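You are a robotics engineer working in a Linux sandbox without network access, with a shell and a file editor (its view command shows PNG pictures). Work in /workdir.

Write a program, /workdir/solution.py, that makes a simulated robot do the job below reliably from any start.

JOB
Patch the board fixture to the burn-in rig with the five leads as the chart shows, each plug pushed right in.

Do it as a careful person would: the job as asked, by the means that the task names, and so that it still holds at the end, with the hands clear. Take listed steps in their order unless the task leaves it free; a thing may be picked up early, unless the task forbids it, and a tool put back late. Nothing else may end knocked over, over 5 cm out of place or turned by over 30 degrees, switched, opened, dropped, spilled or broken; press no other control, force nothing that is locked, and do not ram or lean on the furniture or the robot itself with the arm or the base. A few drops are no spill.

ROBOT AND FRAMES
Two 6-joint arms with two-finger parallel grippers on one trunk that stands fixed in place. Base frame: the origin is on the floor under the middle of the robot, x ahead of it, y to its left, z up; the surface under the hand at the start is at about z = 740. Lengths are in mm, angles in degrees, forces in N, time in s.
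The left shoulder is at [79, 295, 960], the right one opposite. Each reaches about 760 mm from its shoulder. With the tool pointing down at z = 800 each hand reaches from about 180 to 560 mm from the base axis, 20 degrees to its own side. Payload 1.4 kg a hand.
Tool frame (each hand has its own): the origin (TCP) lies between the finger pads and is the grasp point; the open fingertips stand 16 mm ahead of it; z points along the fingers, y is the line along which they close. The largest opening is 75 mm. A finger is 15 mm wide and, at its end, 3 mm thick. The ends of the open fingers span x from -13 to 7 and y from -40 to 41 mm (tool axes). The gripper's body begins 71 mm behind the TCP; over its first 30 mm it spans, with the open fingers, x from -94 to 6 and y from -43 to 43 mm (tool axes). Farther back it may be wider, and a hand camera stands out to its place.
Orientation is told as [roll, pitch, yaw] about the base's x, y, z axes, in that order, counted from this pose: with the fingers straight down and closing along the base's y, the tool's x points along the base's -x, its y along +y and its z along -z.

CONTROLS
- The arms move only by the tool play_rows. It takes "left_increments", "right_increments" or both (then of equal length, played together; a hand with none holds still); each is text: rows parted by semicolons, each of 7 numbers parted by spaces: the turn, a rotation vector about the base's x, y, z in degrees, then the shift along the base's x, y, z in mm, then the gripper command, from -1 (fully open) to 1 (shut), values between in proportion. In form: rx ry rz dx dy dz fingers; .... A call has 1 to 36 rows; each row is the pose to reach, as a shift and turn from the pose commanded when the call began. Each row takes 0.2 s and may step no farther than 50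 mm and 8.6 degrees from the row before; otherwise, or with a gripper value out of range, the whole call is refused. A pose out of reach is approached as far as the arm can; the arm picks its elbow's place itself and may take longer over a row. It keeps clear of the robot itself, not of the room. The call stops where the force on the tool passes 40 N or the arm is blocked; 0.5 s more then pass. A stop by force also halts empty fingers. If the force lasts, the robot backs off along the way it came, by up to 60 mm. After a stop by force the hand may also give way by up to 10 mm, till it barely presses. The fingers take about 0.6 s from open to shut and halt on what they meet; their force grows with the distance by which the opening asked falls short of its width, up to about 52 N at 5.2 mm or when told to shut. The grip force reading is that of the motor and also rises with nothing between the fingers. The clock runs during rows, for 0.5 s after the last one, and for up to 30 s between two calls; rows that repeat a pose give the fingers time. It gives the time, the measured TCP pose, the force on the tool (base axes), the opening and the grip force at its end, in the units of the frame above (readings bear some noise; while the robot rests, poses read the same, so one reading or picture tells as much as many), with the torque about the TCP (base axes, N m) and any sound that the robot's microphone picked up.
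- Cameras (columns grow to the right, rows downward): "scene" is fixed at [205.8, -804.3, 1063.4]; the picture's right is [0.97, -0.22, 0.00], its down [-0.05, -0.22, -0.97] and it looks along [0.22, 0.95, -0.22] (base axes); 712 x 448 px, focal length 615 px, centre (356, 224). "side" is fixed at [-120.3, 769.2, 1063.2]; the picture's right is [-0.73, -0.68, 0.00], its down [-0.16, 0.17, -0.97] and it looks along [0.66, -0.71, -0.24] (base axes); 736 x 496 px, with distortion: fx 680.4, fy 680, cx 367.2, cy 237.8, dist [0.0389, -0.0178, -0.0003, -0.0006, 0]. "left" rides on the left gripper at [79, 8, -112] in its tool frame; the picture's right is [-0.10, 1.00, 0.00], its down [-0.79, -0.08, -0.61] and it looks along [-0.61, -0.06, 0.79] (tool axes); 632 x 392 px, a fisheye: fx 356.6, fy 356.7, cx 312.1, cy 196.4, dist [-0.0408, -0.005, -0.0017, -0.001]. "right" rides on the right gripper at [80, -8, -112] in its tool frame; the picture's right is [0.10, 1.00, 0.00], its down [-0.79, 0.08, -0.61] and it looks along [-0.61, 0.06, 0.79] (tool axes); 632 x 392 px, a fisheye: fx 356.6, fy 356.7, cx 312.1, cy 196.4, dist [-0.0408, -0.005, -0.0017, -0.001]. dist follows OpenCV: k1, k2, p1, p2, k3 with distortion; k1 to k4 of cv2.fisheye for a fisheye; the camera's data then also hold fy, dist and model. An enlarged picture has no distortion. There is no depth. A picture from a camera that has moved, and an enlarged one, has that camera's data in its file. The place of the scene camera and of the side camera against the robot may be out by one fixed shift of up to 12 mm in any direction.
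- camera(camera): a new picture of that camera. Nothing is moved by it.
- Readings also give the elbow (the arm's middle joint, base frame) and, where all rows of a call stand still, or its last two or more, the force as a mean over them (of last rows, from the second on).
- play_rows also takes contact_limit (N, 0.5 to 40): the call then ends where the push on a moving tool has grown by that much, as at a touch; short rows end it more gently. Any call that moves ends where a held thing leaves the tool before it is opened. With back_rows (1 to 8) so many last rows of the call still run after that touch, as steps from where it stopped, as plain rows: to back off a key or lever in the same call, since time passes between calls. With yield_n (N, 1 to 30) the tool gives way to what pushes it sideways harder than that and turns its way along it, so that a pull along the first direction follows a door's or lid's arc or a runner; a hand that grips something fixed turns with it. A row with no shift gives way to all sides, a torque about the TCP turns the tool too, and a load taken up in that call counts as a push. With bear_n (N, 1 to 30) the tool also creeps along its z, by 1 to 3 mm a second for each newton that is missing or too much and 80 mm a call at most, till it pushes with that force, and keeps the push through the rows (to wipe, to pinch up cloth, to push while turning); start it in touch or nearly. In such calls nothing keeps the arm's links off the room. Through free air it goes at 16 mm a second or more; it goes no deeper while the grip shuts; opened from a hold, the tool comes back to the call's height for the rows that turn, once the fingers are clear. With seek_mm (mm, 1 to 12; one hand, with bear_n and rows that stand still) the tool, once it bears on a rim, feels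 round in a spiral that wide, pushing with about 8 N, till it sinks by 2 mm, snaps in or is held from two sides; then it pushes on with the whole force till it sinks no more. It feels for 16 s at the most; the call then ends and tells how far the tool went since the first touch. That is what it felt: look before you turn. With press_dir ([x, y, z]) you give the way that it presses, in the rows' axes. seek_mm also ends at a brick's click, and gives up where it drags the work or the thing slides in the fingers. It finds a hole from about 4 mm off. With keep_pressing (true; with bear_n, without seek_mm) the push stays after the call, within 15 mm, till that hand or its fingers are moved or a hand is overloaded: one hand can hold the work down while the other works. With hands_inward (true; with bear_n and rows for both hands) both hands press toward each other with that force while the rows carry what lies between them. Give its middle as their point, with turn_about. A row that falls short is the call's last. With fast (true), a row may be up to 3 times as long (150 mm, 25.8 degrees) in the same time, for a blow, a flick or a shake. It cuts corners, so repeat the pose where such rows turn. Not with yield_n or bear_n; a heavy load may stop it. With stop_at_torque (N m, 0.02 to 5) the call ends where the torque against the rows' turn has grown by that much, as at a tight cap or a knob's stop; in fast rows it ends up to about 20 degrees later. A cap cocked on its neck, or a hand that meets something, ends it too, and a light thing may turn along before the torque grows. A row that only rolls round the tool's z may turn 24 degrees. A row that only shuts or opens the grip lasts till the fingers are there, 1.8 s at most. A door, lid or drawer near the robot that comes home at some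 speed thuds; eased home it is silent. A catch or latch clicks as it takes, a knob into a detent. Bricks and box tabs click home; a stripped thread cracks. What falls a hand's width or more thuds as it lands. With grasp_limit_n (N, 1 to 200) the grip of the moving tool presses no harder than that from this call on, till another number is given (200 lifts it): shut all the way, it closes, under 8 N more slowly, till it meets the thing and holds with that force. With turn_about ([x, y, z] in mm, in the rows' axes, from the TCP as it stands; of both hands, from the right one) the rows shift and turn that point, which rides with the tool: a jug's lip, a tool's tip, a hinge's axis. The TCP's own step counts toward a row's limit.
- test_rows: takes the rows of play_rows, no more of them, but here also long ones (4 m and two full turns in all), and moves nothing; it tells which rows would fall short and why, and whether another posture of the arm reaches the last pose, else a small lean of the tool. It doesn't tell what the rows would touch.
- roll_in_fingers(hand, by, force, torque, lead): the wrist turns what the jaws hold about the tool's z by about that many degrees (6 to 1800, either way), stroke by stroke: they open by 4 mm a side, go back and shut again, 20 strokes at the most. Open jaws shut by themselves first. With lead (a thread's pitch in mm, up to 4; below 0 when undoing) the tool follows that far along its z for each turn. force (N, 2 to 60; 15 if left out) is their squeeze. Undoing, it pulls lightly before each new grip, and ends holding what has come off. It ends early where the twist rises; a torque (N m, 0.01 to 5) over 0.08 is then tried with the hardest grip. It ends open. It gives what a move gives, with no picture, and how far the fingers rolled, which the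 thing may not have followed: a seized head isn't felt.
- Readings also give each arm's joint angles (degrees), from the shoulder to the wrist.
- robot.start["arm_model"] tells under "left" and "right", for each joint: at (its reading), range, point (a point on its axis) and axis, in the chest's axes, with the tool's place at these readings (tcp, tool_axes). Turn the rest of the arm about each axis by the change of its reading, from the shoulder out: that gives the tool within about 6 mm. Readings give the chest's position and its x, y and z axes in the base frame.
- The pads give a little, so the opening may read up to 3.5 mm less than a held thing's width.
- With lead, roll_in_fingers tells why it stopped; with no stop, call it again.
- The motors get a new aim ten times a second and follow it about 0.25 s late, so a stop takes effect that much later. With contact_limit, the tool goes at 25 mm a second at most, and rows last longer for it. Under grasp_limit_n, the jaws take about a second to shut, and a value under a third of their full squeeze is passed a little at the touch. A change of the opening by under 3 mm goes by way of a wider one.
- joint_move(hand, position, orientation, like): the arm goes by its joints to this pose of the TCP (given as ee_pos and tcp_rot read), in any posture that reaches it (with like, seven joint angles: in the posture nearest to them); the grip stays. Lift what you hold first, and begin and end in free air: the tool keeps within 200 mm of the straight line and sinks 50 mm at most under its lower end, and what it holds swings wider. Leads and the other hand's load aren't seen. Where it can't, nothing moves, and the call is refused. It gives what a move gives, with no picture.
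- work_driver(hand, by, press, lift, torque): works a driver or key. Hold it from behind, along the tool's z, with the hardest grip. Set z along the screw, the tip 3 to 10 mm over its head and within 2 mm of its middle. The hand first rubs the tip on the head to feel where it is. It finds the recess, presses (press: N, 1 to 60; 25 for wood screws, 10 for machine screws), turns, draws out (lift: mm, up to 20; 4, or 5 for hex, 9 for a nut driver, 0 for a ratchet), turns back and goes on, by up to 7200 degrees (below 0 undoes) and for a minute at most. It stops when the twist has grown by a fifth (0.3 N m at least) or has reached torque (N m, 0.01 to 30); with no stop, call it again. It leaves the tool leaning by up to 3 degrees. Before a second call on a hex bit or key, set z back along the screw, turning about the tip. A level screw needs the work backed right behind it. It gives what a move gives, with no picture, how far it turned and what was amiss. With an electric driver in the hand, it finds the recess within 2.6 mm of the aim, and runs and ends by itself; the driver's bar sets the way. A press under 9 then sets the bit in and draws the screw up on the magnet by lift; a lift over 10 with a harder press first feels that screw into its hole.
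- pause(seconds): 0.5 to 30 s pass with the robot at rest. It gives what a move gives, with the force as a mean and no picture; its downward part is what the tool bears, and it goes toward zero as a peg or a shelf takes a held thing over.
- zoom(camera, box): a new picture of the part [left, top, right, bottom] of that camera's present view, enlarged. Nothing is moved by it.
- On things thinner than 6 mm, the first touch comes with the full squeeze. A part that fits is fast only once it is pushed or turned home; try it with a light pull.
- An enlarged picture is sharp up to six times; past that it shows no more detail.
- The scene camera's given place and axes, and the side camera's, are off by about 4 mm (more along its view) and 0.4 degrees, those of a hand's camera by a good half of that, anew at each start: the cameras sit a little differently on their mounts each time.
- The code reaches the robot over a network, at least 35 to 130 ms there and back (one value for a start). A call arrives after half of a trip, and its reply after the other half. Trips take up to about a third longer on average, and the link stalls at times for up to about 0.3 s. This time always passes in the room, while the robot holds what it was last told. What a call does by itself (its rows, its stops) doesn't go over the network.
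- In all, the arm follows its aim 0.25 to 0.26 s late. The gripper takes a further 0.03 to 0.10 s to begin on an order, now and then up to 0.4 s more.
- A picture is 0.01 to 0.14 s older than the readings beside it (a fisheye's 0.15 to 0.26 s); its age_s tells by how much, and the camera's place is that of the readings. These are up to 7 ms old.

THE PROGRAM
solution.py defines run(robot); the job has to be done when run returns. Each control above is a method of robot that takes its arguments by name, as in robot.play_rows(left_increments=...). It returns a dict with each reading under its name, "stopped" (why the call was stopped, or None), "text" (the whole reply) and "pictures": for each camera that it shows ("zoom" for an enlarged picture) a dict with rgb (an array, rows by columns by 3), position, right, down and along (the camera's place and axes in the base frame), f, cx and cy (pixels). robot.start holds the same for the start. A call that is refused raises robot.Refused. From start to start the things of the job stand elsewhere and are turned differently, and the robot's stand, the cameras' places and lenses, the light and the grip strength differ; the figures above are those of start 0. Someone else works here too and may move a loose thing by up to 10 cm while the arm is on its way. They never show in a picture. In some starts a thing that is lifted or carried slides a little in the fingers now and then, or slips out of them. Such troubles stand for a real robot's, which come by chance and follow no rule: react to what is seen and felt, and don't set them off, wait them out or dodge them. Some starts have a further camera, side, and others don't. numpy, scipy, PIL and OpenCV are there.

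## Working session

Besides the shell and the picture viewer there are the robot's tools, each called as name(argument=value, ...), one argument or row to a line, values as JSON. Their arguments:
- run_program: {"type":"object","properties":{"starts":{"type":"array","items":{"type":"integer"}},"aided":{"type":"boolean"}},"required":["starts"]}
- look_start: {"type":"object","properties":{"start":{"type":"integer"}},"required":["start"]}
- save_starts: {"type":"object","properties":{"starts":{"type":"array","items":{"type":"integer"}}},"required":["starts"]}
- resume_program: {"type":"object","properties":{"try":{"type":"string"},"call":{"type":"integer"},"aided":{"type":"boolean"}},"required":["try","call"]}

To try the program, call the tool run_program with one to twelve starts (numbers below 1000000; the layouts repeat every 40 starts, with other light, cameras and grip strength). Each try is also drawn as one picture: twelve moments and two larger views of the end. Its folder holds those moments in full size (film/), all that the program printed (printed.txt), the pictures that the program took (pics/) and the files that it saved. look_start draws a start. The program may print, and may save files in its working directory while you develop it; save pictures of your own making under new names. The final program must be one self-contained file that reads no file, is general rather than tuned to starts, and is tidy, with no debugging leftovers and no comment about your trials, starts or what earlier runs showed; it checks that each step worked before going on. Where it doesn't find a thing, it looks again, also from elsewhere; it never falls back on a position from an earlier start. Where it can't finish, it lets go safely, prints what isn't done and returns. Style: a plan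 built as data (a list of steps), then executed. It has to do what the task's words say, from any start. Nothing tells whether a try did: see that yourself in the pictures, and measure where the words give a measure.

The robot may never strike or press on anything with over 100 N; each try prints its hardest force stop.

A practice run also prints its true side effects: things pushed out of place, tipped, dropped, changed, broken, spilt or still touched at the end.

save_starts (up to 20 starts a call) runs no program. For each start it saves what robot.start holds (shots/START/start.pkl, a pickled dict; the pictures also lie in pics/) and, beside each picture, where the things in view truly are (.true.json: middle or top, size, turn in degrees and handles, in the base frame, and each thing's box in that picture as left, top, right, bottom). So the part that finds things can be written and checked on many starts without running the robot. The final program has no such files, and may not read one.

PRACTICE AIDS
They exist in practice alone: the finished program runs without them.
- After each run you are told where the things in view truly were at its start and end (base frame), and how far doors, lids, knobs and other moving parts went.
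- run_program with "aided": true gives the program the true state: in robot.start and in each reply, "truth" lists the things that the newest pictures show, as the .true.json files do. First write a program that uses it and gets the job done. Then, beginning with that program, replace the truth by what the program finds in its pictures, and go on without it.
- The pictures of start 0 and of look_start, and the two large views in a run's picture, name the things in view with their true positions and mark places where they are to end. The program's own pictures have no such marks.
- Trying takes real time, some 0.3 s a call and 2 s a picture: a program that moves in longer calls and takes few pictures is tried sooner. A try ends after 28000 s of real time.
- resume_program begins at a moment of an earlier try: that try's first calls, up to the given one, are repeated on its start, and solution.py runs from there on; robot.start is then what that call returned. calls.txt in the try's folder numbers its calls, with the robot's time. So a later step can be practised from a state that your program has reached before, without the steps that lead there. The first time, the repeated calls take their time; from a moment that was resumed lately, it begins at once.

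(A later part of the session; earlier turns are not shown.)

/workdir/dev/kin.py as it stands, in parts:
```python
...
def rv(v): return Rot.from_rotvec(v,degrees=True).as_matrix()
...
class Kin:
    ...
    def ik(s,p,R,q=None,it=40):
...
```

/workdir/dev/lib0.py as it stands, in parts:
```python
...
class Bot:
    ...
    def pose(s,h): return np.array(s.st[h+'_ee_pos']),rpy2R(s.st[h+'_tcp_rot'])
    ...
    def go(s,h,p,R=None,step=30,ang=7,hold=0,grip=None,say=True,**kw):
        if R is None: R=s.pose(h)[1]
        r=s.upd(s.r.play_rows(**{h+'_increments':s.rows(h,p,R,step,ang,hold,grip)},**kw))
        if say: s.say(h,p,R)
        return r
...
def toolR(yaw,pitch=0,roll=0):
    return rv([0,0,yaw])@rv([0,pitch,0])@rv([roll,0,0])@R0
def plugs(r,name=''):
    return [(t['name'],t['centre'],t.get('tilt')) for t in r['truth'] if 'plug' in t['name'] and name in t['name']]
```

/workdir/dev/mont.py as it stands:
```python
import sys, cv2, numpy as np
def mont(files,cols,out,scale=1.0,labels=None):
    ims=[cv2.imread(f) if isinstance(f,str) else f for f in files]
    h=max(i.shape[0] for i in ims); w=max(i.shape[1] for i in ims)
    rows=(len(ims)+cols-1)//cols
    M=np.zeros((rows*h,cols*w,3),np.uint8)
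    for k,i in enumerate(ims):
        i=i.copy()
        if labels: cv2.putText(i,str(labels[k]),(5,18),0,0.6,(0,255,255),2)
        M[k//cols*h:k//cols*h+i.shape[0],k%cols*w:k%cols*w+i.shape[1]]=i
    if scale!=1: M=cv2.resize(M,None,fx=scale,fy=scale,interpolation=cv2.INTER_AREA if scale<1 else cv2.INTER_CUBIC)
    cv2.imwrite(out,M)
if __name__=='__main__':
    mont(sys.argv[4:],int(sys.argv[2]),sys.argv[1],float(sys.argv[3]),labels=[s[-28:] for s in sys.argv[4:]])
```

```bash
cd /workdir/runs/004_start0/pics; python3 ../../../dev/mont.py ../../../dev/m1.png 4 0.7 003_right.png 007_right.png 008_zoom.png 015_zoom.png 009_zoom.png 011_zoom.png 016_zoom.png 020_scene.png 022_scene.png 034_scene.png 035_side.png 036_right.png
```

```text
(no output)
```

View /workdir/dev/m1.png

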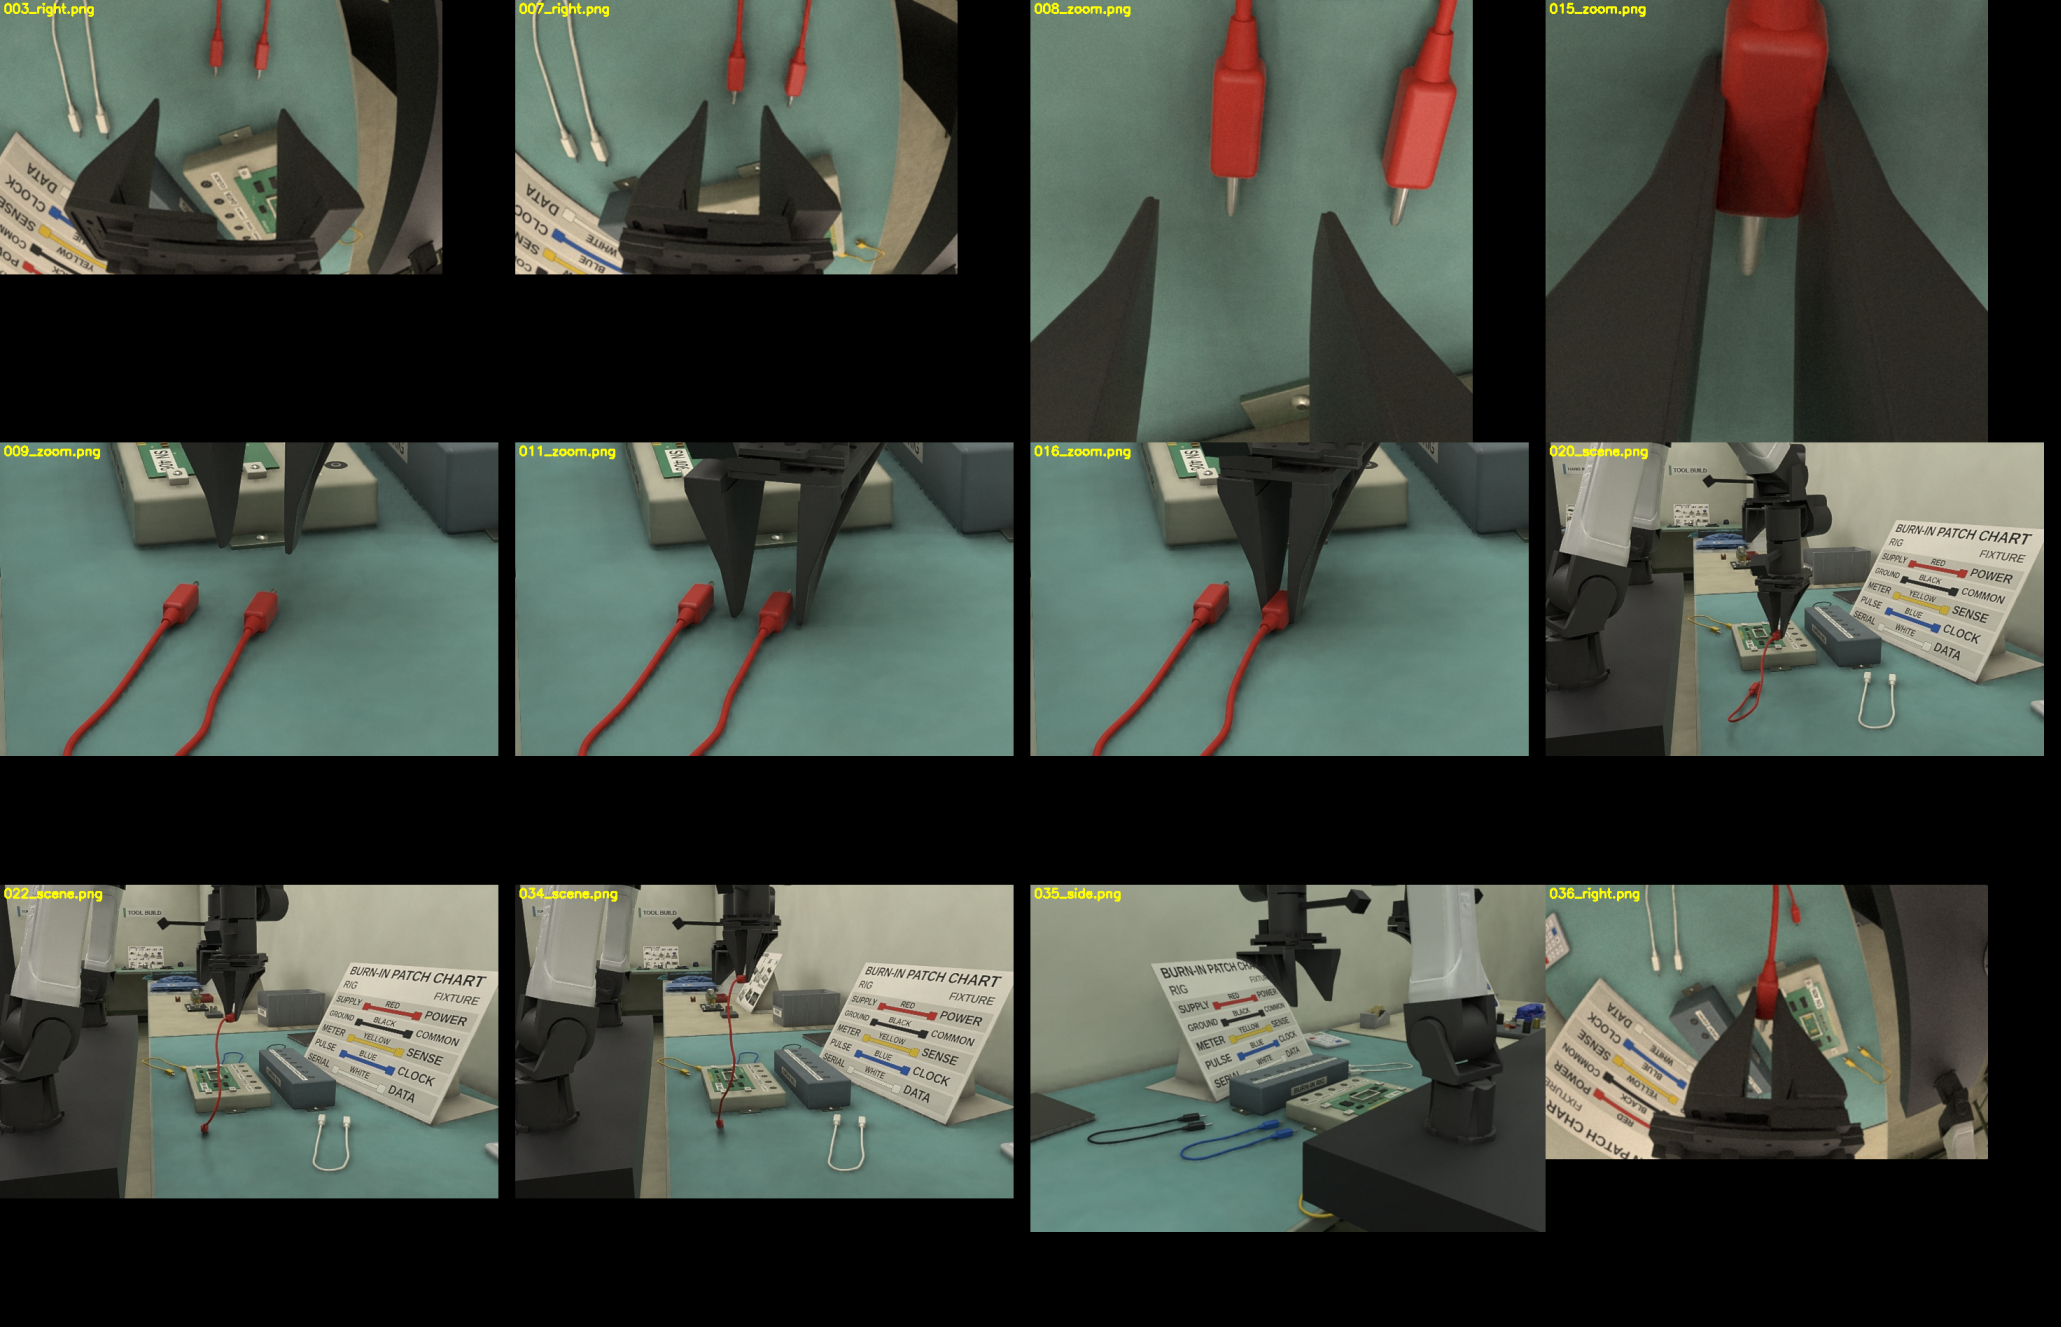

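```bash
cd /workdir/dev; cat > cam.py <<'E'
import numpy as np, cv2
class Cam:
    def __init__(s,d):
        s.p=np.array(d['position'],float); M=np.array([d['right'],d['down'],d['along']],float).T
        U,_,V=np.linalg.svd(M); s.R=U@V
        s.f=np.array([d['f'],d.get('fy',d['f'])],float); s.c=np.array([d['cx'],d['cy']],float)
        s.model=d.get('model'); s.k=np.array(d.get('dist',[0]*5),float); s.rgb=d.get('rgb')
    def pix(s,X):
        X=np.asarray(X,float); z=np.maximum(X[...,2:],1e-6); u=X[...,:2]/z
        if s.model=='fisheye':
            r=np.maximum(np.linalg.norm(X[...,:2],axis=-1,keepdims=True),1e-9); t=np.arctan2(r,X[...,2:]); t2=t*t
            u=X[...,:2]/r*t*(1+t2*(s.k[0]+t2*(s.k[1]+t2*(s.k[2]+t2*s.k[3]))))
        elif s.model:
            r2=np.minimum((u*u).sum(-1,keepdims=True),1.5); u=u*(1+r2*(s.k[0]+r2*s.k[1]))
        return u*s.f+s.c
    def proj(s,P): return s.pix((np.asarray(P,float)-s.p)@s.R)
    def dirs(s,uv):
        u=(np.asarray(uv,float)-s.c)/s.f
        if s.model=='fisheye':
            r=np.maximum(np.linalg.norm(u,axis=-1,keepdims=True),1e-9); t=r.copy()
            for _ in range(8):
                t2=t*t; t=r/(1+t2*(s.k[0]+t2*(s.k[1]+t2*(s.k[2]+t2*s.k[3]))))
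            return np.concatenate([u/r*np.sin(t),np.cos(t)],-1)
        if s.model:
            v=u.copy()
            for _ in range(5):
                r2=(v*v).sum(-1,keepdims=True); v=u/(1+r2*(s.k[0]+r2*s.k[1]))
            u=v
        d=np.concatenate([u,np.ones_like(u[...,:1])],-1); return d/np.linalg.norm(d,axis=-1,keepdims=True)
    def ray(s,uv): return s.dirs(uv)@s.R.T
    def onz(s,uv,z):
        d=s.ray(uv); return s.p+d*((z-s.p[2])/d[...,2:])
E
cat > ut.py <<'E'
import json,glob,cv2,numpy as np
from cam import Cam
np.set_printoptions(precision=1,suppress=True,linewidth=200)
def loadd(f):
    d=json.load(open(f.replace('.png','.json'))); d['rgb']=cv2.imread(f)[...,::-1].copy(); return d
def load(f): return Cam(loadd(f))
E
python3 - <<'E'
from ut import *
from kin import *
from scipy.optimize import least_squares
for s in range(30):
    out=[]
    for c in ('left','right','scene','side'):
        f=f'../shots/{s}/pics/000_{c}.png'; C=load(f)
        T=[t for t in json.load(open(f.replace('.png','.true.json')))['things'] if 'plug' in t['name'] and 'box' in t]
        if len(T)<5: out.append('-'); continue
        P=np.array([t['centre'] for t in T]); uv=np.array([[(t['box'][0]+t['box'][2])/2,(t['box'][1]+t['box'][3])/2] for t in T])
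        def res(x): return np.r_[(C.pix((P-C.p-x[3:])@(rv(x[:3])@C.R))-uv).ravel(),x[3:]/8]
        r=least_squares(res,np.zeros(6)); out.append(f'{c[:2]} {r.x[:3]} {r.x[3:].round()} {np.abs(r.fun[:-3]).mean():.1f}')
    # pcb
    est=[]
    for c in ('scene','side','right'):
        C=load(f'../shots/{s}/pics/000_{c}.png')
        xs,ys=np.meshgrid(np.arange(150,650,2.),np.arange(-250,250,2.)); uv=C.proj(np.dstack([xs,ys,xs*0+776])).astype(np.float32)
        im=cv2.remap(C.rgb,uv[...,0],uv[...,1],1).astype(float)
        m=((im[...,1]>1.35*im[...,0])&(im[...,1]>1.25*im[...,2])&(im[...,1]>50)).astype(np.uint8)
        m=cv2.morphologyEx(m,cv2.MORPH_CLOSE,np.ones((9,9)))
        n,l,st,ce=cv2.connectedComponentsWithStats(m)
        if n>1:
            k=1+st[1:,4].argmax(); est.append((int(150+2*ce[k,0]),int(-250+2*ce[k,1]),int(st[k,4])))
    print(s,*out[:2],est)
E
```

```text
0 le [-0.   1.7  0.1] [ 1. -1.  9.] 0.9 ri [ 1.3 -0.9 -4.7] [-6.  9.  2.] 1.1 [(329, 75, 1746), (335, 109, 869), (314, 56, 2071)]
1 le [ 2.5  1.1 -3.8] [ 2. -1.  1.] 0.2 ri [ 3.8 -1.6 -5.2] [-1. -0. -4.] 1.1 [(380, -78, 1922), (384, -76, 2347), (364, -95, 2704)]
2 le [ 2.2  1.7 -0.9] [8. 4. 1.] 0.3 ri [ 1.4 -0.3 -4.8] [-2.  6. -6.] 0.4 [(337, -42, 1364), (331, -9, 1427), (322, -37, 2874)]
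3 le [-1.3 -0.2  3.7] [-1. -4. -0.] 0.2 ri [ 2.9  0.5 -0.1] [-7. -3.  2.] 0.3 [(375, 89, 2203), (378, 74, 2593), (377, 46, 2537)]
4 le [ 1.3 -1.   0.4] [ -6. -11.   8.] 1.6 ri [-1.5  0.9 -0.2] [ 9. -7. -6.] 0.5 [(323, 167, 117), (336, 72, 445), (326, 135, 2950)]
5 le [ 0.5 -1.7  0.1] [-3. -6.  4.] 0.9 ri [ 0.4 -1.   2.5] [-2.  0. -4.] 0.3 [(337, 38, 2250), (327, 24, 2366), (325, 7, 2830)]
6 le [0.3 2.6 2.8] [ 2. -4.  5.] 0.5 ri [-2.9  3.2  5.7] [10.  6.  6.] 1.3 [(321, -24, 2724), (314, -42, 1990), (346, -20, 2860)]
7 le [ 2.  -0.8 -1.2] [-1. -3. -2.] 0.5 ri [-2.4  0.1 -1.5] [ 2.  4. -0.] 1.6 [(314, 45, 2139), (316, 9, 1705), (321, 29, 2803)]
8 le [0.5 2.7 0.2] [ 5. -1.  8.] 0.5 ri [ 2.1 -0.9 -1.7] [-1. -2.  2.] 0.3 [(376, 16, 2033), (383, 31, 2166), (363, 2, 2147)]
9 le [ 2.2  0.5 -3.7] [-3.  3. 13.] 0.6 ri [ 0.6  2.5 -4. ] [10. -7.  1.] 0.7 [(297, -46, 364), (326, -5, 97), (331, -76, 2396)]
10 le [ 0.6 -2.1 -2. ] [-1. -3. -1.] 0.4 ri [0.4 1.9 1.5] [ 19. -18. -13.] 0.9 [(323, 7, 2341), (317, 68, 499), (329, 30, 2949)]
11 le [ 2.2  1.4 -1.7] [ 1. -0.  4.] 0.3 ri [1.3 5.6 0.3] [13.  1. 18.] 0.5 [(321, 51, 2821), (325, 68, 2247), (344, 13, 1809)]
12 le [ 2.3  1.9 -0.6] [ 3.  3. -1.] 0.4 ri [-1.7 -0.5 -1.4] [-6.  4.  3.] 0.4 [(324, 30, 2473), (328, 13, 2342), (323, 19, 2357)]
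13 le [-1.2 -0.9  3.6] [-1. -8. -1.] 0.3 ri [-1.9 -2.2  2. ] [-6. -2.  4.] 0.4 [(404, 17, 1076), (385, 22, 2000), (388, 13, 1854)]
14 le [ 0.1 -1.8  0.9] [-6. -1. -2.] 0.4 ri [-1.9 -1.3 -3.4] [-3. 12. -8.] 1.0 [(391, -5, 943), (374, 23, 2415), (366, 29, 2848)]
15 le [ 1.  -3.2 -3.2] [-5.  8. -2.] 0.3 ri [ 0.6  0.6 -2.2] [1. 1. 2.] 0.3 [(371, -85, 2593), (365, -36, 1061), (374, -82, 2886)]
16 le [ 0.5 -1.   1.2] [-6.  1.  5.] 0.5 ri [ 1.7 -0.6 -0.2] [-4. -4.  3.] 0.3 [(306, 72, 167), (323, 64, 1039), (323, 7, 2679)]
17 le [-2.1 -1.5  2.6] [-4. -1. -0.] 0.3 ri [ 0.4 -1.4 -0.6] [ 4. -3. -5.] 0.7 [(372, -1, 2511), (360, 10, 2186)]
18 le [-0.2 -0.5 -4.8] [ 1.  4. -0.] 0.2 ri [ 1.6 -3.2 -3.3] [-13.  14.  -5.] 1.3 [(317, 8, 2427), (312, 72, 653), (312, 0, 2729)]
19 le [2.2 0.3 0.8] [-2. -3. -0.] 0.3 ri [ 1.3 -0.5  0.8] [ 2. -4. -4.] 1.6 [(324, 22, 2229), (331, 36, 2307), (322, 10, 2843)]
20 le [ 2.  -2.5 -1.6] [-3. -2.  1.] 0.3 ri [ 2.4 -2.3  2.2] [-2. -3. -5.] 0.3 [(295, 31, 124), (321, 30, 2490), (321, 0, 2563)]
21 le [-1.5  0.5  0.8] [ 2. 10. 16.] 0.6 ri [-1.9 -0.4  1.1] [ 2. -3.  1.] 0.2 [(385, -15, 2254), (369, -25, 2634)]
22 le [-0.9  0.6 -0.4] [ 5. -4.  1.] 0.2 ri [-0.9  2.2 -3.2] [ 8. -1.  2.] 0.7 [(324, 1, 2638), (325, 12, 2693), (325, 26, 2937)]
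23 le [ 1.4 -1.6 -0. ] [-1. -1.  1.] 0.3 ri [ 0.5  0.8 -0.9] [1. 4. 0.] 0.6 [(366, -102, 2004), (350, -35, 418), (377, -87, 2914)]
24 le [ 1.6 -0.3 -4.5] [5. 4. 2.] 0.4 ri [ 0.2  0.2 -2.8] [-5.  3.  2.] 0.6 [(333, 33, 2498), (356, -22, 363), (326, 17, 2807)]
25 le [ 0.2  0.7 -0.1] [-3.  0. -1.] 0.3 ri [3.4 0.4 0.1] [-3. -1.  6.] 0.6 [(387, 64, 2849), (430, 245, 12), (365, -4, 1706)]
26 le [-0.4  1.1 -1.2] [0. 0. 9.] 1.2 ri [0.6 5.6 3.4] [13.  5.  8.] 0.3 [(393, 108, 3124), (380, 111, 2781), (426, 85, 2273)]
27 le [-1.4 -1.5  0.3] [-5.  2.  1.] 0.5 ri [-2.   1.  -1.4] [-0.  2.  3.] 0.9 [(324, 105, 684), (325, 71, 2521), (329, 80, 2972)]
28 le [-2.1  1.3 -0.6] [ 0.  2. 16.] 0.8 ri [ 0.7 -0.4  1.2] [-1. -4.  8.] 0.5 [(340, 43, 2552), (331, 27, 2385), (329, -10, 2295)]
29 le [-1.4  3.2  2.9] [ 4. 10.  0.] 0.7 ri [-3.   1.   1.7] [12. -1. -6.] 0.6 [(368, 79, 2606), (351, 113, 487), (377, 83, 2774)]
```

```bash
cd /workdir/dev; python3 - <<'E'
import pickle
from kin import *
exec(open('lib0.py').read())
d=pickle.load(open('../shots/0/start.pkl','rb'))
KL=Kin(d,'left');KR=Kin(d,'right')
for z in (1150,1200,1250):
  for pitch in (-70,-90):
    print(z,pitch,KR.ik(np.array([350,0,z]),toolR(46,pitch)), KL.ik(np.array([350,0,z-290]),toolR(-46,-53)))
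for x,y in ((410,50),(510,50),(560,0),(580,-100),(400,-100)):
  for yaw in (0,-20,-45):
    print(x,y,yaw,KL.ik(np.array([x,y,810]),toolR(yaw,-53)))
E
cat > e2.py <<'E'
def run(robot):
    b=Bot(robot); h='right'; b.grip[h]=1
    b.go('left',[260,230,1000],toolR(-30,-53))
    b.go(h,[330,-80,1100],toolR(46,-50))
    b.go(h,[350,0,1220],toolR(46,-90))
    for i in range(6):
        robot.pause(seconds=0.5); r=robot.camera(camera='left'); print(r['clock'] if 'clock' in r else '',[t for t in r['truth'] if 'red' in t['name']])
    r=robot.camera(camera='scene'); print(plugs(r,'red'))
    P=np.array([t['centre'] for t in r['truth'] if t['name']=='red plug']); P=P[P[:,2].argmin()]
    R=toolR(-46,-53); u=rv([0,0,-46])@np.array([1,0,0])
    b.go('left',P-u*70+[0,0,10],R); b.go('left',P-u*70+[0,0,10],R)
    r=robot.camera(camera='left'); print(plugs(r,'red'))
    robot.zoom(camera='left',box=[230,100,390,260])
    T=P+[0,0,6]-R@[-3,0,6]
    b.go('left',T,R,step=15);b.go('left',T,R,step=15)
    r=robot.camera(camera='left'); print(plugs(r,'red'))
    robot.zoom(camera='left',box=[230,130,390,290])
    robot.zoom(camera='scene',box=[180,100,420,260])
    b.go('left',*b.pose('left'),grip=1,hold=3)
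    r=robot.zoom(camera='left',box=[230,130,390,290]); print(plugs(r,'red'))
    robot.zoom(camera='scene',box=[180,100,420,260])
    robot.camera(camera='side')
E
cd ..; cat dev/kin.py dev/lib0.py dev/e2.py > solution.py; cat runs/004_start0/calls.txt | tr '\n' ';'
```

```text
1150 -70 (array([ 45.9, -13. , 103.8,  19.1,  90. ,  -0. ]), np.float64(0.10388218533631503)) (array([ 45.9,  11.8, 137.1, -21.9,  89.9,  -0.1]), np.float64(0.15747009078593008))
1150 -90 (array([ 45.9, -21. , 127.6, -16.6,  89.9,  -0. ]), np.float64(0.0003690232004124237)) (array([ 45.9,  11.8, 137.1, -21.9,  89.9,  -0.1]), np.float64(0.15747009078593008))
1200 -70 (array([46. , -9.5, 89.1, 30.4, 90. , -0. ]), np.float64(0.056952486822069)) (array([ 45.9,   3.9, 131.8,  -8.7,  89.9,  -0. ]), np.float64(0.0043053123496358))
1200 -90 (array([ 45.9, -20.5, 115.9,  -5.4,  90. ,   0. ]), np.float64(0.1286737920222252)) (array([ 45.9,   3.9, 131.8,  -8.7,  89.9,  -0. ]), np.float64(0.0043053123496358))
1250 -70 (array([46. , -3.5, 70.7, 42.7, 90. , -0. ]), np.float64(0.04007914813868954)) (array([ 45.9,  -1.3, 124.6,   3.7,  89.9,  -0.1]), np.float64(0.12906794750522887))
1250 -90 (array([ 45.9, -17.9, 102.5,   5.4,  90. ,  -0. ]), np.float64(0.04013008722519344)) (array([ 45.9,  -1.3, 124.6,   3.7,  89.9,  -0.1]), np.float64(0.12906794750522887))
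410 50 0 (array([ 45.7,  27. , 127.7, -17.5, 124.9,  31.6]), np.float64(0.11715429358968085))
410 50 -20 (array([ 40.5,  24.5, 135. , -30.7, 106.2,  12.7]), np.float64(0.004008860468810823))
410 50 -45 (array([ 32.4,  24.2, 136.1, -32.6,  80. ,  -7.6]), np.float64(0.008882699851460351))
510 50 0 (array([ 36. ,  38.7, 107.6, -13.3, 118. ,  23.6]), np.float64(0.058761427292561515))
510 50 -20 (array([ 31.4,  36.5, 113.5, -22.4,  99. ,   6.9]), np.float64(0.15522629832412263))
510 50 -45 (array([ 25. ,  36.9, 112.2, -20.4,  74.1, -12.4]), np.float64(0.1754592299959005))
560 0 0 (array([ 37.3,  51. ,  83.8,  -1.3, 118.9,  24.6]), np.float64(0.014652976417562748))
560 0 -20 (array([ 33.4,  47.8,  91.6, -11.6, 100.6,   8.1]), np.float64(0.08990652197891148))
560 0 -45 (array([ 27.9,  48.1,  90.9, -10.7,  76.4, -10.5]), np.float64(0.15865842316081388))
580 -100 0 (array([ 44. ,  74.4,  36.8,  25.2, 123.7,  30.2]), np.float64(0.024736534100369505))
580 -100 -20 (array([ 40.9,  64.8,  57.5,   6.5, 106.5,  12.9]), np.float64(0.08252137522069455))
580 -100 -45 (array([36.1, 63.2, 61.1,  3. , 82.9, -5.4]), np.float64(0.1712963372411361))
400 -100 0 (array([ 59.7,  46. ,  90.5,   9.6, 133.6,  45.8]), np.float64(0.022239304447471506))
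400 -100 -20 (array([ 56.5,  40.4, 104.3, -11.5, 118.4,  24. ]), np.float64(0.12752451385331043))
400 -100 -45 (array([ 50.8,  37.8, 111. , -21.7,  94.6,   3.5]), np.float64(0.000739526537384629))
1 2.6 s play_rows;2 3.3 s play_rows;3 3.4 s camera;4 4.5 s play_rows;5 5.3 s play_rows;6 5.3 s camera;7 5.4 s zoom;8 5.4 s zoom;9 8.3 s play_rows;10 8.4 s zoom;11 9.1 s play_rows;12 10.7 s play_rows;13 10.7 s zoom;14 10.8 s zoom;15 11.7 s play_rows;16 11.8 s camera;17 12.8 s play_rows;18 12.8 s camera;19 14.2 s play_rows;20 14.2 s camera;21 15.3 s play_rows;22 15.4 s camera;23 16.2 s play_rows;24 16.2 s camera;25 17.3 s pause;26 17.3 s camera;27 18.4 s pause;28 18.4 s camera;29 19.4 s pause;30 19.5 s camera;31 20.5 s pause;32 20.6 s camera;33 20.6 s camera;34 20.7 s camera;
```

resume_program(
  try="004_start0",
  call=19,
  aided=true,
)

```text
start 0: the program ran to its end; ended at 35 s after 29 calls; force stops 0; side effects: patch red lead a is still touched; patch red lead b is still touched; picture: runs/005_start0/film.png
truly, at the start (base frame, mm): red lead middle [262.0, -232.0, 743.0]; red plug middle [327.0, -152.0, 746.0], turned -66.0 degrees; red plug middle [288.0, -132.0, 746.0], turned -58.0 degrees; black lead middle [560.0, 399.0, 743.0]; black plug middle [537.0, 298.0, 746.0], turned -119.0 degrees; black plug middle [497.0, 317.0, 746.0], turned -109.0 degrees; yellow lead middle [214.0, 323.0, 743.0]; yellow plug middle [278.0, 242.0, 746.0], turned -52.0 degrees; yellow plug middle [238.0, 222.0, 746.0], turned -113.0 degrees; blue lead middle [415.0, 331.0, 743.0]; blue plug middle [410.0, 228.0, 746.0], turned -99.0 degrees; blue plug middle [367.0, 239.0, 746.0], turned -132.0 degrees; white lead middle [466.0, -233.0, 743.0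]; white plug middle [530.0, -151.0, 746.0], turned -85.0 degrees; white plug middle [491.0, -132.0, 746.0], turned -81.0 degrees
truly, at the end (base frame, mm): red lead middle [352.0, 10.0, 1046.0]; red plug middle [347.0, 10.0, 1225.0], turned 46.0 degrees; red plug middle [343.0, 19.0, 867.0], turned 43.0 degrees; black lead middle [560.0, 399.0, 743.0]; black plug middle [537.0, 298.0, 746.0], turned -119.0 degrees; black plug middle [497.0, 317.0, 746.0], turned -109.0 degrees; yellow lead middle [214.0, 323.0, 743.0]; yellow plug middle [278.0, 242.0, 746.0], turned -52.0 degrees; yellow plug middle [238.0, 222.0, 746.0], turned -113.0 degrees; blue lead middle [415.0, 331.0, 743.0]; blue plug middle [410.0, 228.0, 746.0], turned -99.0 degrees; blue plug middle [367.0, 239.0, 746.0], turned -132.0 degrees; white lead middle [466.0, -233.0, 743.0]; white plug middle [530.0, -151.0, 746.0], turned -85.0 degrees; white plug middle [491.0, -132.0, 746.0], turned -81.0 degrees; patch chart middle [714.0, 32.0, 873.0], turned -77.0 degrees
_top_z': [842.0, 894.0]}]
 [{'name': 'red lead', 'centre': [349.0, 8.0, 1047.0], 'corners': [[360.0, -3.0, 1041.0], [360.0, -3.0, 1057.0], [339.0, 15.0, 892.0], [339.0, 15.0, 892.0]], 'top_z': 1202.0}, {'name': 'red plug', 'centre': [347.0, 10.0, 1226.0], 'size': [12.0, 12.0, 52.0], 'yaw': 46.0, 'tilt': 176, 'foot_top_z': [1200.0, 1253.0]}, {'name': 'red plug', 'centre': [338.0, 15.0, 868.0], 'size': [12.0, 12.0, 52.0], 'yaw': 43.0, 'tilt': 2, 'foot_top_z': [842.0, 894.0]}]
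 [{'name': 'red lead', 'centre': [349.0, 8.0, 1047.0], 'corners': [[360.0, -4.0, 1041.0], [360.0, -3.0, 1057.0], [339.0, 15.0, 892.0], [339.0, 15.0, 892.0]], 'top_z': 1202.0}, {'name': 'red plug', 'centre': [347.0, 10.0, 1226.0], 'size': [12.0, 12.0, 52.0], 'yaw': 46.0, 'tilt': 176, 'foot_top_z': [1199.0, 1252.0]}, {'name': 'red plug', 'centre': [338.0, 15.0, 868.0], 'size': [12.0, 12.0, 52.0], 'yaw': 43.0, 'tilt': 2, 'foot_top_z': [842.0, 894.0]}]
 [{'name': 'red lead', 'centre': [349.0, 8.0, 1047.0], 'corners': [[360.0, -4.0, 1041.0], [360.0, -3.0, 1057.0], [339.0, 15.0, 892.0], [339.0, 15.0, 892.0]], 'top_z': 1202.0}, {'name': 'red plug', 'centre': [347.0, 10.0, 1226.0], 'size': [12.0, 12.0, 52.0], 'yaw': 46.0, 'tilt': 176, 'foot_top_z': [1199.0, 1252.0]}, {'name': 'red plug', 'centre': [338.0, 15.0, 868.0], 'size': [12.0, 12.0, 52.0], 'yaw': 43.0, 'tilt': 2, 'foot_top_z': [842.0, 894.0]}]
[('red plug', [347.0, 10.0, 1226.0], 176), ('red plug', [338.0, 15.0, 868.0], 2)]
t 29.3 left pos [282.7  73.3 868.2] err [-6.7  7.9 -9.8] [ 2.   1.7 -0.9] F [0.5, 1.2, 0.1] w 74.9 0.1 q [45.1, -11.2, 0.0, 155.4, -14.5, 88.7, -1.3] None []
t 30.0 left pos [292.5  63.1 880.1] err [ 3.1 -2.3  2.1] [-1.1 -1.3 -0. ] F [0.0, 0.7, 0.8] w 74.9 0.1 q [45.4, -10.9, 0.0, 155.4, -19.1, 89.5, -0.5] None []
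[('red plug', [347.0, 10.0, 1225.0], 176), ('red plug', [338.0, 15.0, 868.0], 2)]
t 31.5 left pos [335.2  17.2 879.8] err [ 1.8 -2.5  4.6] [-1.  -0.9  0.2] F [-1.5, 2.6, -0.1] w 74.9 0.0 q [45.8, 3.6, 0.0, 141.9, -20.0, 90.0, 0.1] None []
t 32.4 left pos [335.8  15.9 879.6] err [ 2.4 -3.8  4.4] [-0.9 -0.8  0.2] F [-1.3, 0.7, 0.1] w 74.9 0.0 q [45.8, 4.0, 0.0, 141.4, -19.6, 89.9, 0.1] None []
[('red plug', [347.0, 10.0, 1225.0], 176), ('red plug', [339.0, 16.0, 867.0], 2)]
t 34.4 left pos [335.3  16.6 878.5] err [-0.5  0.7 -1.1] [ 0.3  0.2 -0. ] F [-1.5, 2.2, -0.1] w 11.3 51.8 q [45.8, 4.0, 0.0, 141.4, -19.2, 90.0, 0.1] None []
[('red plug', [347.0, 10.0, 1225.0], 176), ('red plug', [343.0, 19.0, 867.0], 1)]
```

```bash
cd /workdir; d=$(ls -d runs/*|tail -1); ls $d/pics/*.png | xargs -n1 basename | tr '\n' ' '; head -30 $d/printed.txt | cut -c1-420
```

```text
029_left.png 031_left.png 033_left.png 035_left.png 037_left.png 040_left.png 041_scene.png 044_left.png 045_zoom.png 049_left.png 050_zoom.png 051_zoom.png 053_zoom.png 054_zoom.png 055_side.png t 16.6 left pos [ 258.6  231.1 1002.3] err [-1.4  1.1  2.3] [0.2 1.  1.4] F [0.6, -1.3, 1.8] w 74.9 0.1 q [9.8, -53.0, 0.0, 141.2, 41.3, 75.1, -11.6] None []
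t 18.9 right pos [ 329.4  -79.5 1105.9] err [-0.6  0.5  5.9] [-0.9 -0.2  0.5] F [0.9, -0.4, 1.9] w 10.9 51.8 q [36.9, -14.1, 0.0, 99.4, 45.5, 83.3, -6.8] None []
t 20.7 right pos [ 349.4   -0.1 1209.7] err [ -0.6  -0.1 -10.3] [-1.4  1.3  0.4] F [0.4, -0.5, 0.7] w 10.9 52.0 q [45.8, -19.5, 0.0, 111.2, 0.3, 89.4, -0.1] None []
 [{'name': 'red lead', 'centre': [349.0, 8.0, 1047.0], 'corners': [[359.0, -3.0, 1041.0], [359.0, -2.0, 1062.0], [339.0, 15.0, 892.0], [339.0, 15.0, 892.0]], 'top_z': 1203.0}, {'name': 'red plug', 'centre': [347.0, 10.0, 1226.0], 'size': [12.0, 12.0, 52.0], 'yaw': 46.0, 'tilt': 176, 'foot_top_z': [1200.0, 1253.0]}, {'name': 'red plug', 'centre': [338.0, 15.0, 868.0], 'size': [12.0, 12.0, 52.0], 'yaw': 43.0, 'tilt': 2
 [{'name': 'red lead', 'centre': [349.0, 8.0, 1047.0], 'corners': [[359.0, -3.0, 1041.0], [359.0, -2.0, 1062.0], [339.0, 15.0, 892.0], [339.0, 15.0, 892.0]], 'top_z': 1203.0}, {'name': 'red plug', 'centre': [347.0, 10.0, 1226.0], 'size': [12.0, 12.0, 52.0], 'yaw': 46.0, 'tilt': 176, 'foot_top_z': [1200.0, 1253.0]}, {'name': 'red plug', 'centre': [338.0, 15.0, 868.0], 'size': [12.0, 12.0, 52.0], 'yaw': 43.0, 'tilt': 2
 [{'name': 'red lead', 'centre': [349.0, 8.0, 1047.0], 'corners': [[360.0, -3.0, 1041.0], [360.0, -3.0, 1057.0], [339.0, 15.0, 892.0], [339.0, 15.0, 892.0]], 'top_z': 1202.0}, {'name': 'red plug', 'centre': [347.0, 10.0, 1226.0], 'size': [12.0, 12.0, 52.0], 'yaw': 46.0, 'tilt': 176, 'foot_top_z': [1200.0, 1253.0]}, {'name': 'red plug', 'centre': [338.0, 15.0, 868.0], 'size': [12.0, 12.0, 52.0], 'yaw': 43.0, 'tilt': 2
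 [{'name': 'red lead', 'centre': [349.0, 8.0, 1047.0], 'corners': [[360.0, -3.0, 1041.0], [360.0, -3.0, 1057.0], [339.0, 15.0, 892.0], [339.0, 15.0, 892.0]], 'top_z': 1202.0}, {'name': 'red plug', 'centre': [347.0, 10.0, 1226.0], 'size': [12.0, 12.0, 52.0], 'yaw': 46.0, 'tilt': 176, 'foot_top_z': [1200.0, 1253.0]}, {'name': 'red plug', 'centre': [338.0, 15.0, 868.0], 'size': [12.0, 12.0, 52.0], 'yaw': 43.0, 'tilt': 2
 [{'name': 'red lead', 'centre': [349.0, 8.0, 1047.0], 'corners': [[360.0, -4.0, 1041.0], [360.0, -3.0, 1057.0], [339.0, 15.0, 892.0], [339.0, 15.0, 892.0]], 'top_z': 1202.0}, {'name': 'red plug', 'centre': [347.0, 10.0, 1226.0], 'size': [12.0, 12.0, 52.0], 'yaw': 46.0, 'tilt': 176, 'foot_top_z': [1199.0, 1252.0]}, {'name': 'red plug', 'centre': [338.0, 15.0, 868.0], 'size': [12.0, 12.0, 52.0], 'yaw': 43.0, 'tilt': 2
 [{'name': 'red lead', 'centre': [349.0, 8.0, 1047.0], 'corners': [[360.0, -4.0, 1041.0], [360.0, -3.0, 1057.0], [339.0, 15.0, 892.0], [339.0, 15.0, 892.0]], 'top_z': 1202.0}, {'name': 'red plug', 'centre': [347.0, 10.0, 1226.0], 'size': [12.0, 12.0, 52.0], 'yaw': 46.0, 'tilt': 176, 'foot_top_z': [1199.0, 1252.0]}, {'name': 'red plug', 'centre': [338.0, 15.0, 868.0], 'size': [12.0, 12.0, 52.0], 'yaw': 43.0, 'tilt': 2
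[('red plug', [347.0, 10.0, 1226.0], 176), ('red plug', [338.0, 15.0, 868.0], 2)]
t 29.3 left pos [282.7  73.3 868.2] err [-6.7  7.9 -9.8] [ 2.   1.7 -0.9] F [0.5, 1.2, 0.1] w 74.9 0.1 q [45.1, -11.2, 0.0, 155.4, -14.5, 88.7, -1.3] None []
t 30.0 left pos [292.5  63.1 880.1] err [ 3.1 -2.3  2.1] [-1.1 -1.3 -0. ] F [0.0, 0.7, 0.8] w 74.9 0.1 q [45.4, -10.9, 0.0, 155.4, -19.1, 89.5, -0.5] None []
[('red plug', [347.0, 10.0, 1225.0], 176), ('red plug', [338.0, 15.0, 868.0], 2)]
t 31.5 left pos [335.2  17.2 879.8] err [ 1.8 -2.5  4.6] [-1.  -0.9  0.2] F [-1.5, 2.6, -0.1] w 74.9 0.0 q [45.8, 3.6, 0.0, 141.9, -20.0, 90.0, 0.1] None []
t 32.4 left pos [335.8  15.9 879.6] err [ 2.4 -3.8  4.4] [-0.9 -0.8  0.2] F [-1.3, 0.7, 0.1] w 74.9 0.0 q [45.8, 4.0, 0.0, 141.4, -19.6, 89.9, 0.1] None []
[('red plug', [347.0, 10.0, 1225.0], 176), ('red plug', [339.0, 16.0, 867.0], 2)]
t 34.4 left pos [335.3  16.6 878.5] err [-0.5  0.7 -1.1] [ 0.3  0.2 -0. ] F [-1.5, 2.2, -0.1] w 11.3 51.8 q [45.8, 4.0, 0.0, 141.4, -19.2, 90.0, 0.1] None []
[('red plug', [347.0, 10.0, 1225.0], 176), ('red plug', [343.0, 19.0, 867.0], 1)]
```

```bash
cd /workdir/runs/005_start0/pics; python3 ../../../dev/mont.py ../../../dev/m1.png 3 0.8 040_left.png 044_left.png 045_zoom.png 050_zoom.png 053_zoom.png 041_scene.png 051_zoom.png 054_zoom.png 055_side.png
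```

```text
(no output)
```

View /workdir/dev/m1.png

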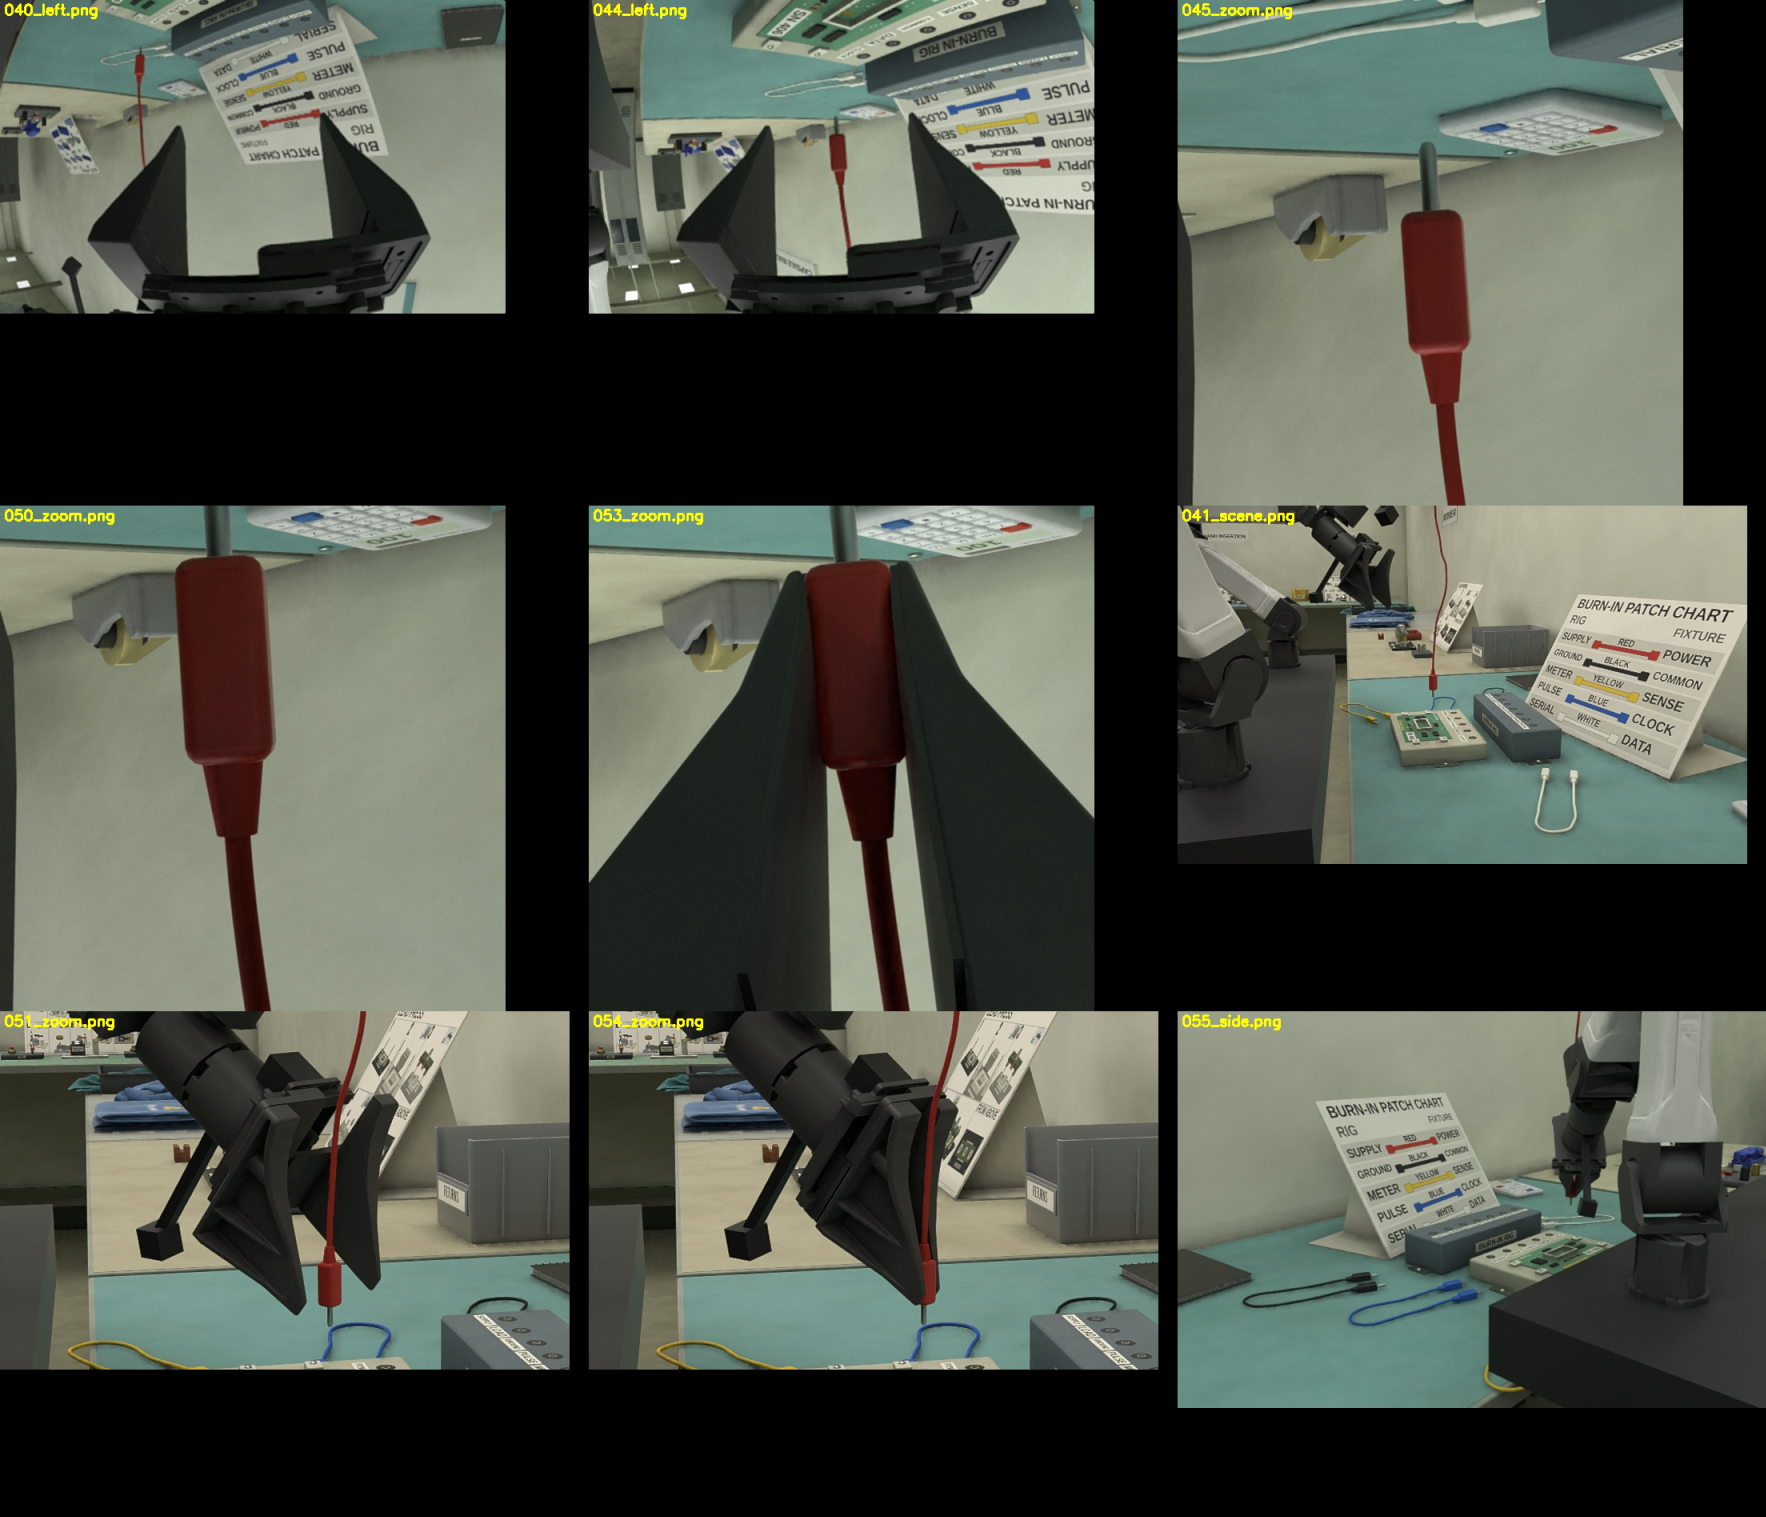

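```bash
cd /workdir/dev; python3 - <<'E'
from ut import *
from kin import *
from scipy.optimize import least_squares
def ell(C,u,v,r):
    g=cv2.cvtColor(C.rgb,cv2.COLOR_RGB2GRAY).astype(np.float32)
    x0,y0=int(u-r),int(v-r); P=cv2.resize(g[y0:y0+2*r,x0:x0+2*r],None,fx=8,fy=8,interpolation=cv2.INTER_CUBIC)
    lo=np.percentile(P,4); hi=np.median(P); m=(P<(lo+hi)/2).astype(np.uint8)
    cs,_=cv2.findContours(m,cv2.RETR_EXTERNAL,cv2.CHAIN_APPROX_NONE)
    cs=[c for c in cs if len(c)>30]; c=min(cs,key=lambda c:np.linalg.norm(c[:,0].mean(0)-8*r))
    (x,y),(a,b),t=cv2.fitEllipse(c); return np.array([x0+(x+.5)/8,y0+(y+.5)/8]),max(a,b)/8
p='../runs/003_start0/pics/'
A=load(p+'006_zoom.png');B=load(p+'001_zoom.png');S=load(p+'003_zoom.png')
obs={}
for k,(u,v) in enumerate([(180,241),(280,242),(380,243),(478,243),(574,244)]): obs[0,'f',k]=ell(A,u,v,27)
for k,(u,v) in enumerate([(128,472),(207,471),(286,471),(364,470),(441,470)]): obs[0,'r',k]=ell(A,u,v,21)
for k,(u,v) in enumerate([(116,366),(191,367),(266,368),(340,369),(413,370)]): obs[1,'f',k]=ell(B,u,v,19)
for k,(u,v) in enumerate([(61,533),(122,534),(183,534),(244,535)]): obs[1,'r',k]=ell(B,u,v,16)
for k,(u,v) in enumerate([(324,196),(305,172),(288,149),(273,128),(258,109)]): obs[2,'f',k]=ell(S,u,v,18)
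for k,(u,v) in enumerate([(536,152),(511,132),(488,113),(467,95),(446,78),(427,63),(409,48)]): obs[2,'r',k]=(np.array([u,v])+.5,0)
cams=[A,B,S]
def pts(x):
    f=x[:3]+np.outer(np.arange(5)-2,[-np.sin(x[3]),np.cos(x[3]),0])*x[4]
    r=x[5:8]+np.outer(np.arange(7)-3,[-np.sin(x[8]),np.cos(x[8]),0])*x[9]
    return {'f':f,'r':r}
plug={(2,(327,-152,746)):(232,372),(2,(288,-132,746)):(133,362),(2,(491,-132,746)):(580,320),(2,(530,-151,746)):(680,330),(1,(367,239,746)):(580,291),(1,(410,228,746)):(529,358),(1,(537,298,746)):(563,522)}
def res(x):
    P=pts(x); r=[]
    def pr(c,X):
        y=x[10+6*c:16+6*c]; C=cams[c]; return C.pix((X-C.p-y[3:])@(rv(y[:3])@C.R))
    for (c,b,k),(uv,_) in obs.items(): r+=list((pr(c,P[b][k])-uv)/0.4)
    for (c,X),uv in plug.items(): r+=list((pr(c,np.array(X))-uv)/4)
    r+=list(x[10:]/np.array([4,4,4,8,8,8,4,4,4,8,8,8,.4,.4,.4,8,8,8]))
    r+=list((x[10:16]-x[16:22])/np.array([1,1,1,3,3,3]))
    return r
x=least_squares(res,np.r_[410,50,772,0,30,510,50,790,0,30,np.zeros(18)]);np.set_printoptions(precision=2)
print(x.x,np.abs(x.fun).max()); P=pts(x.x);print(P)
for (c,b,k),(uv,d) in obs.items():
    if c==0: print(b,k,d*((P[b][k]-A.p-x.x[13:16])@(rv(x.x[10:13])@A.R))[2]/A.f[0])
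E
python3 -c "
import cv2
a=cv2.imread('../runs/003_start0/pics/006_zoom.png')[180:300,220:440]
cv2.imwrite('m1.png',cv2.resize(a,None,fx=4,fy=4,interpolation=cv2.INTER_CUBIC))"; cat ../runs/005_start0/pics/05[03]_zoom.json; tail -3 ../runs/005_start0/calls.txt
```

```text
[402.5   67.89 770.96  -0.    40.04 503.8   67.58 794.97   0.    35.9    1.95  -0.9   -4.6   -4.59   6.6    2.92   1.45  -0.52  -4.49  -3.67   6.17   1.6    0.02   0.14  -0.1   -4.49  -4.02  -7.39] 2.1729862593171845
{'f': array([[402.48, -12.19, 770.96],
       [402.49,  27.85, 770.96],
       [402.5 ,  67.89, 770.96],
       [402.51, 107.92, 770.96],
       [402.52, 147.96, 770.96]]), 'r': array([[503.86, -40.12, 794.97],
       [503.84,  -4.22, 794.97],
       [503.82,  31.68, 794.97],
       [503.8 ,  67.58, 794.97],
       [503.78, 103.48, 794.97],
       [503.76, 139.38, 794.97],
       [503.74, 175.28, 794.97]])}
f 0 14.954891251988174
f 1 14.687563719562243
f 2 14.91071092541215
f 3 15.386221767956576
f 4 15.925594578028983
r 0 14.839869786144703
r 1 14.708668148594535
r 2 14.589921296000242
r 3 14.638185943152179
r 4 14.831186977489542
{"position": [245.4, 120.6, 880.2], "right": [0.753, 0.6534, 0.0778], "down": [-0.0772, -0.0296, 0.9966], "along": [0.6534, -0.7564, 0.0281], "f": 1344.6, "cx": 324.3, "cy": 260.3, "age_s": 0.198}{"position": [244.9, 120.8, 880.3], "right": [0.753, 0.6534, 0.0784], "down": [-0.0755, -0.0324, 0.9966], "along": [0.6537, -0.7563, 0.025], "f": 1344.6, "cx": 324.3, "cy": 260.3, "age_s": 0.222}46 34.4 s zoom
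47 34.5 s zoom
48 34.5 s camera
```

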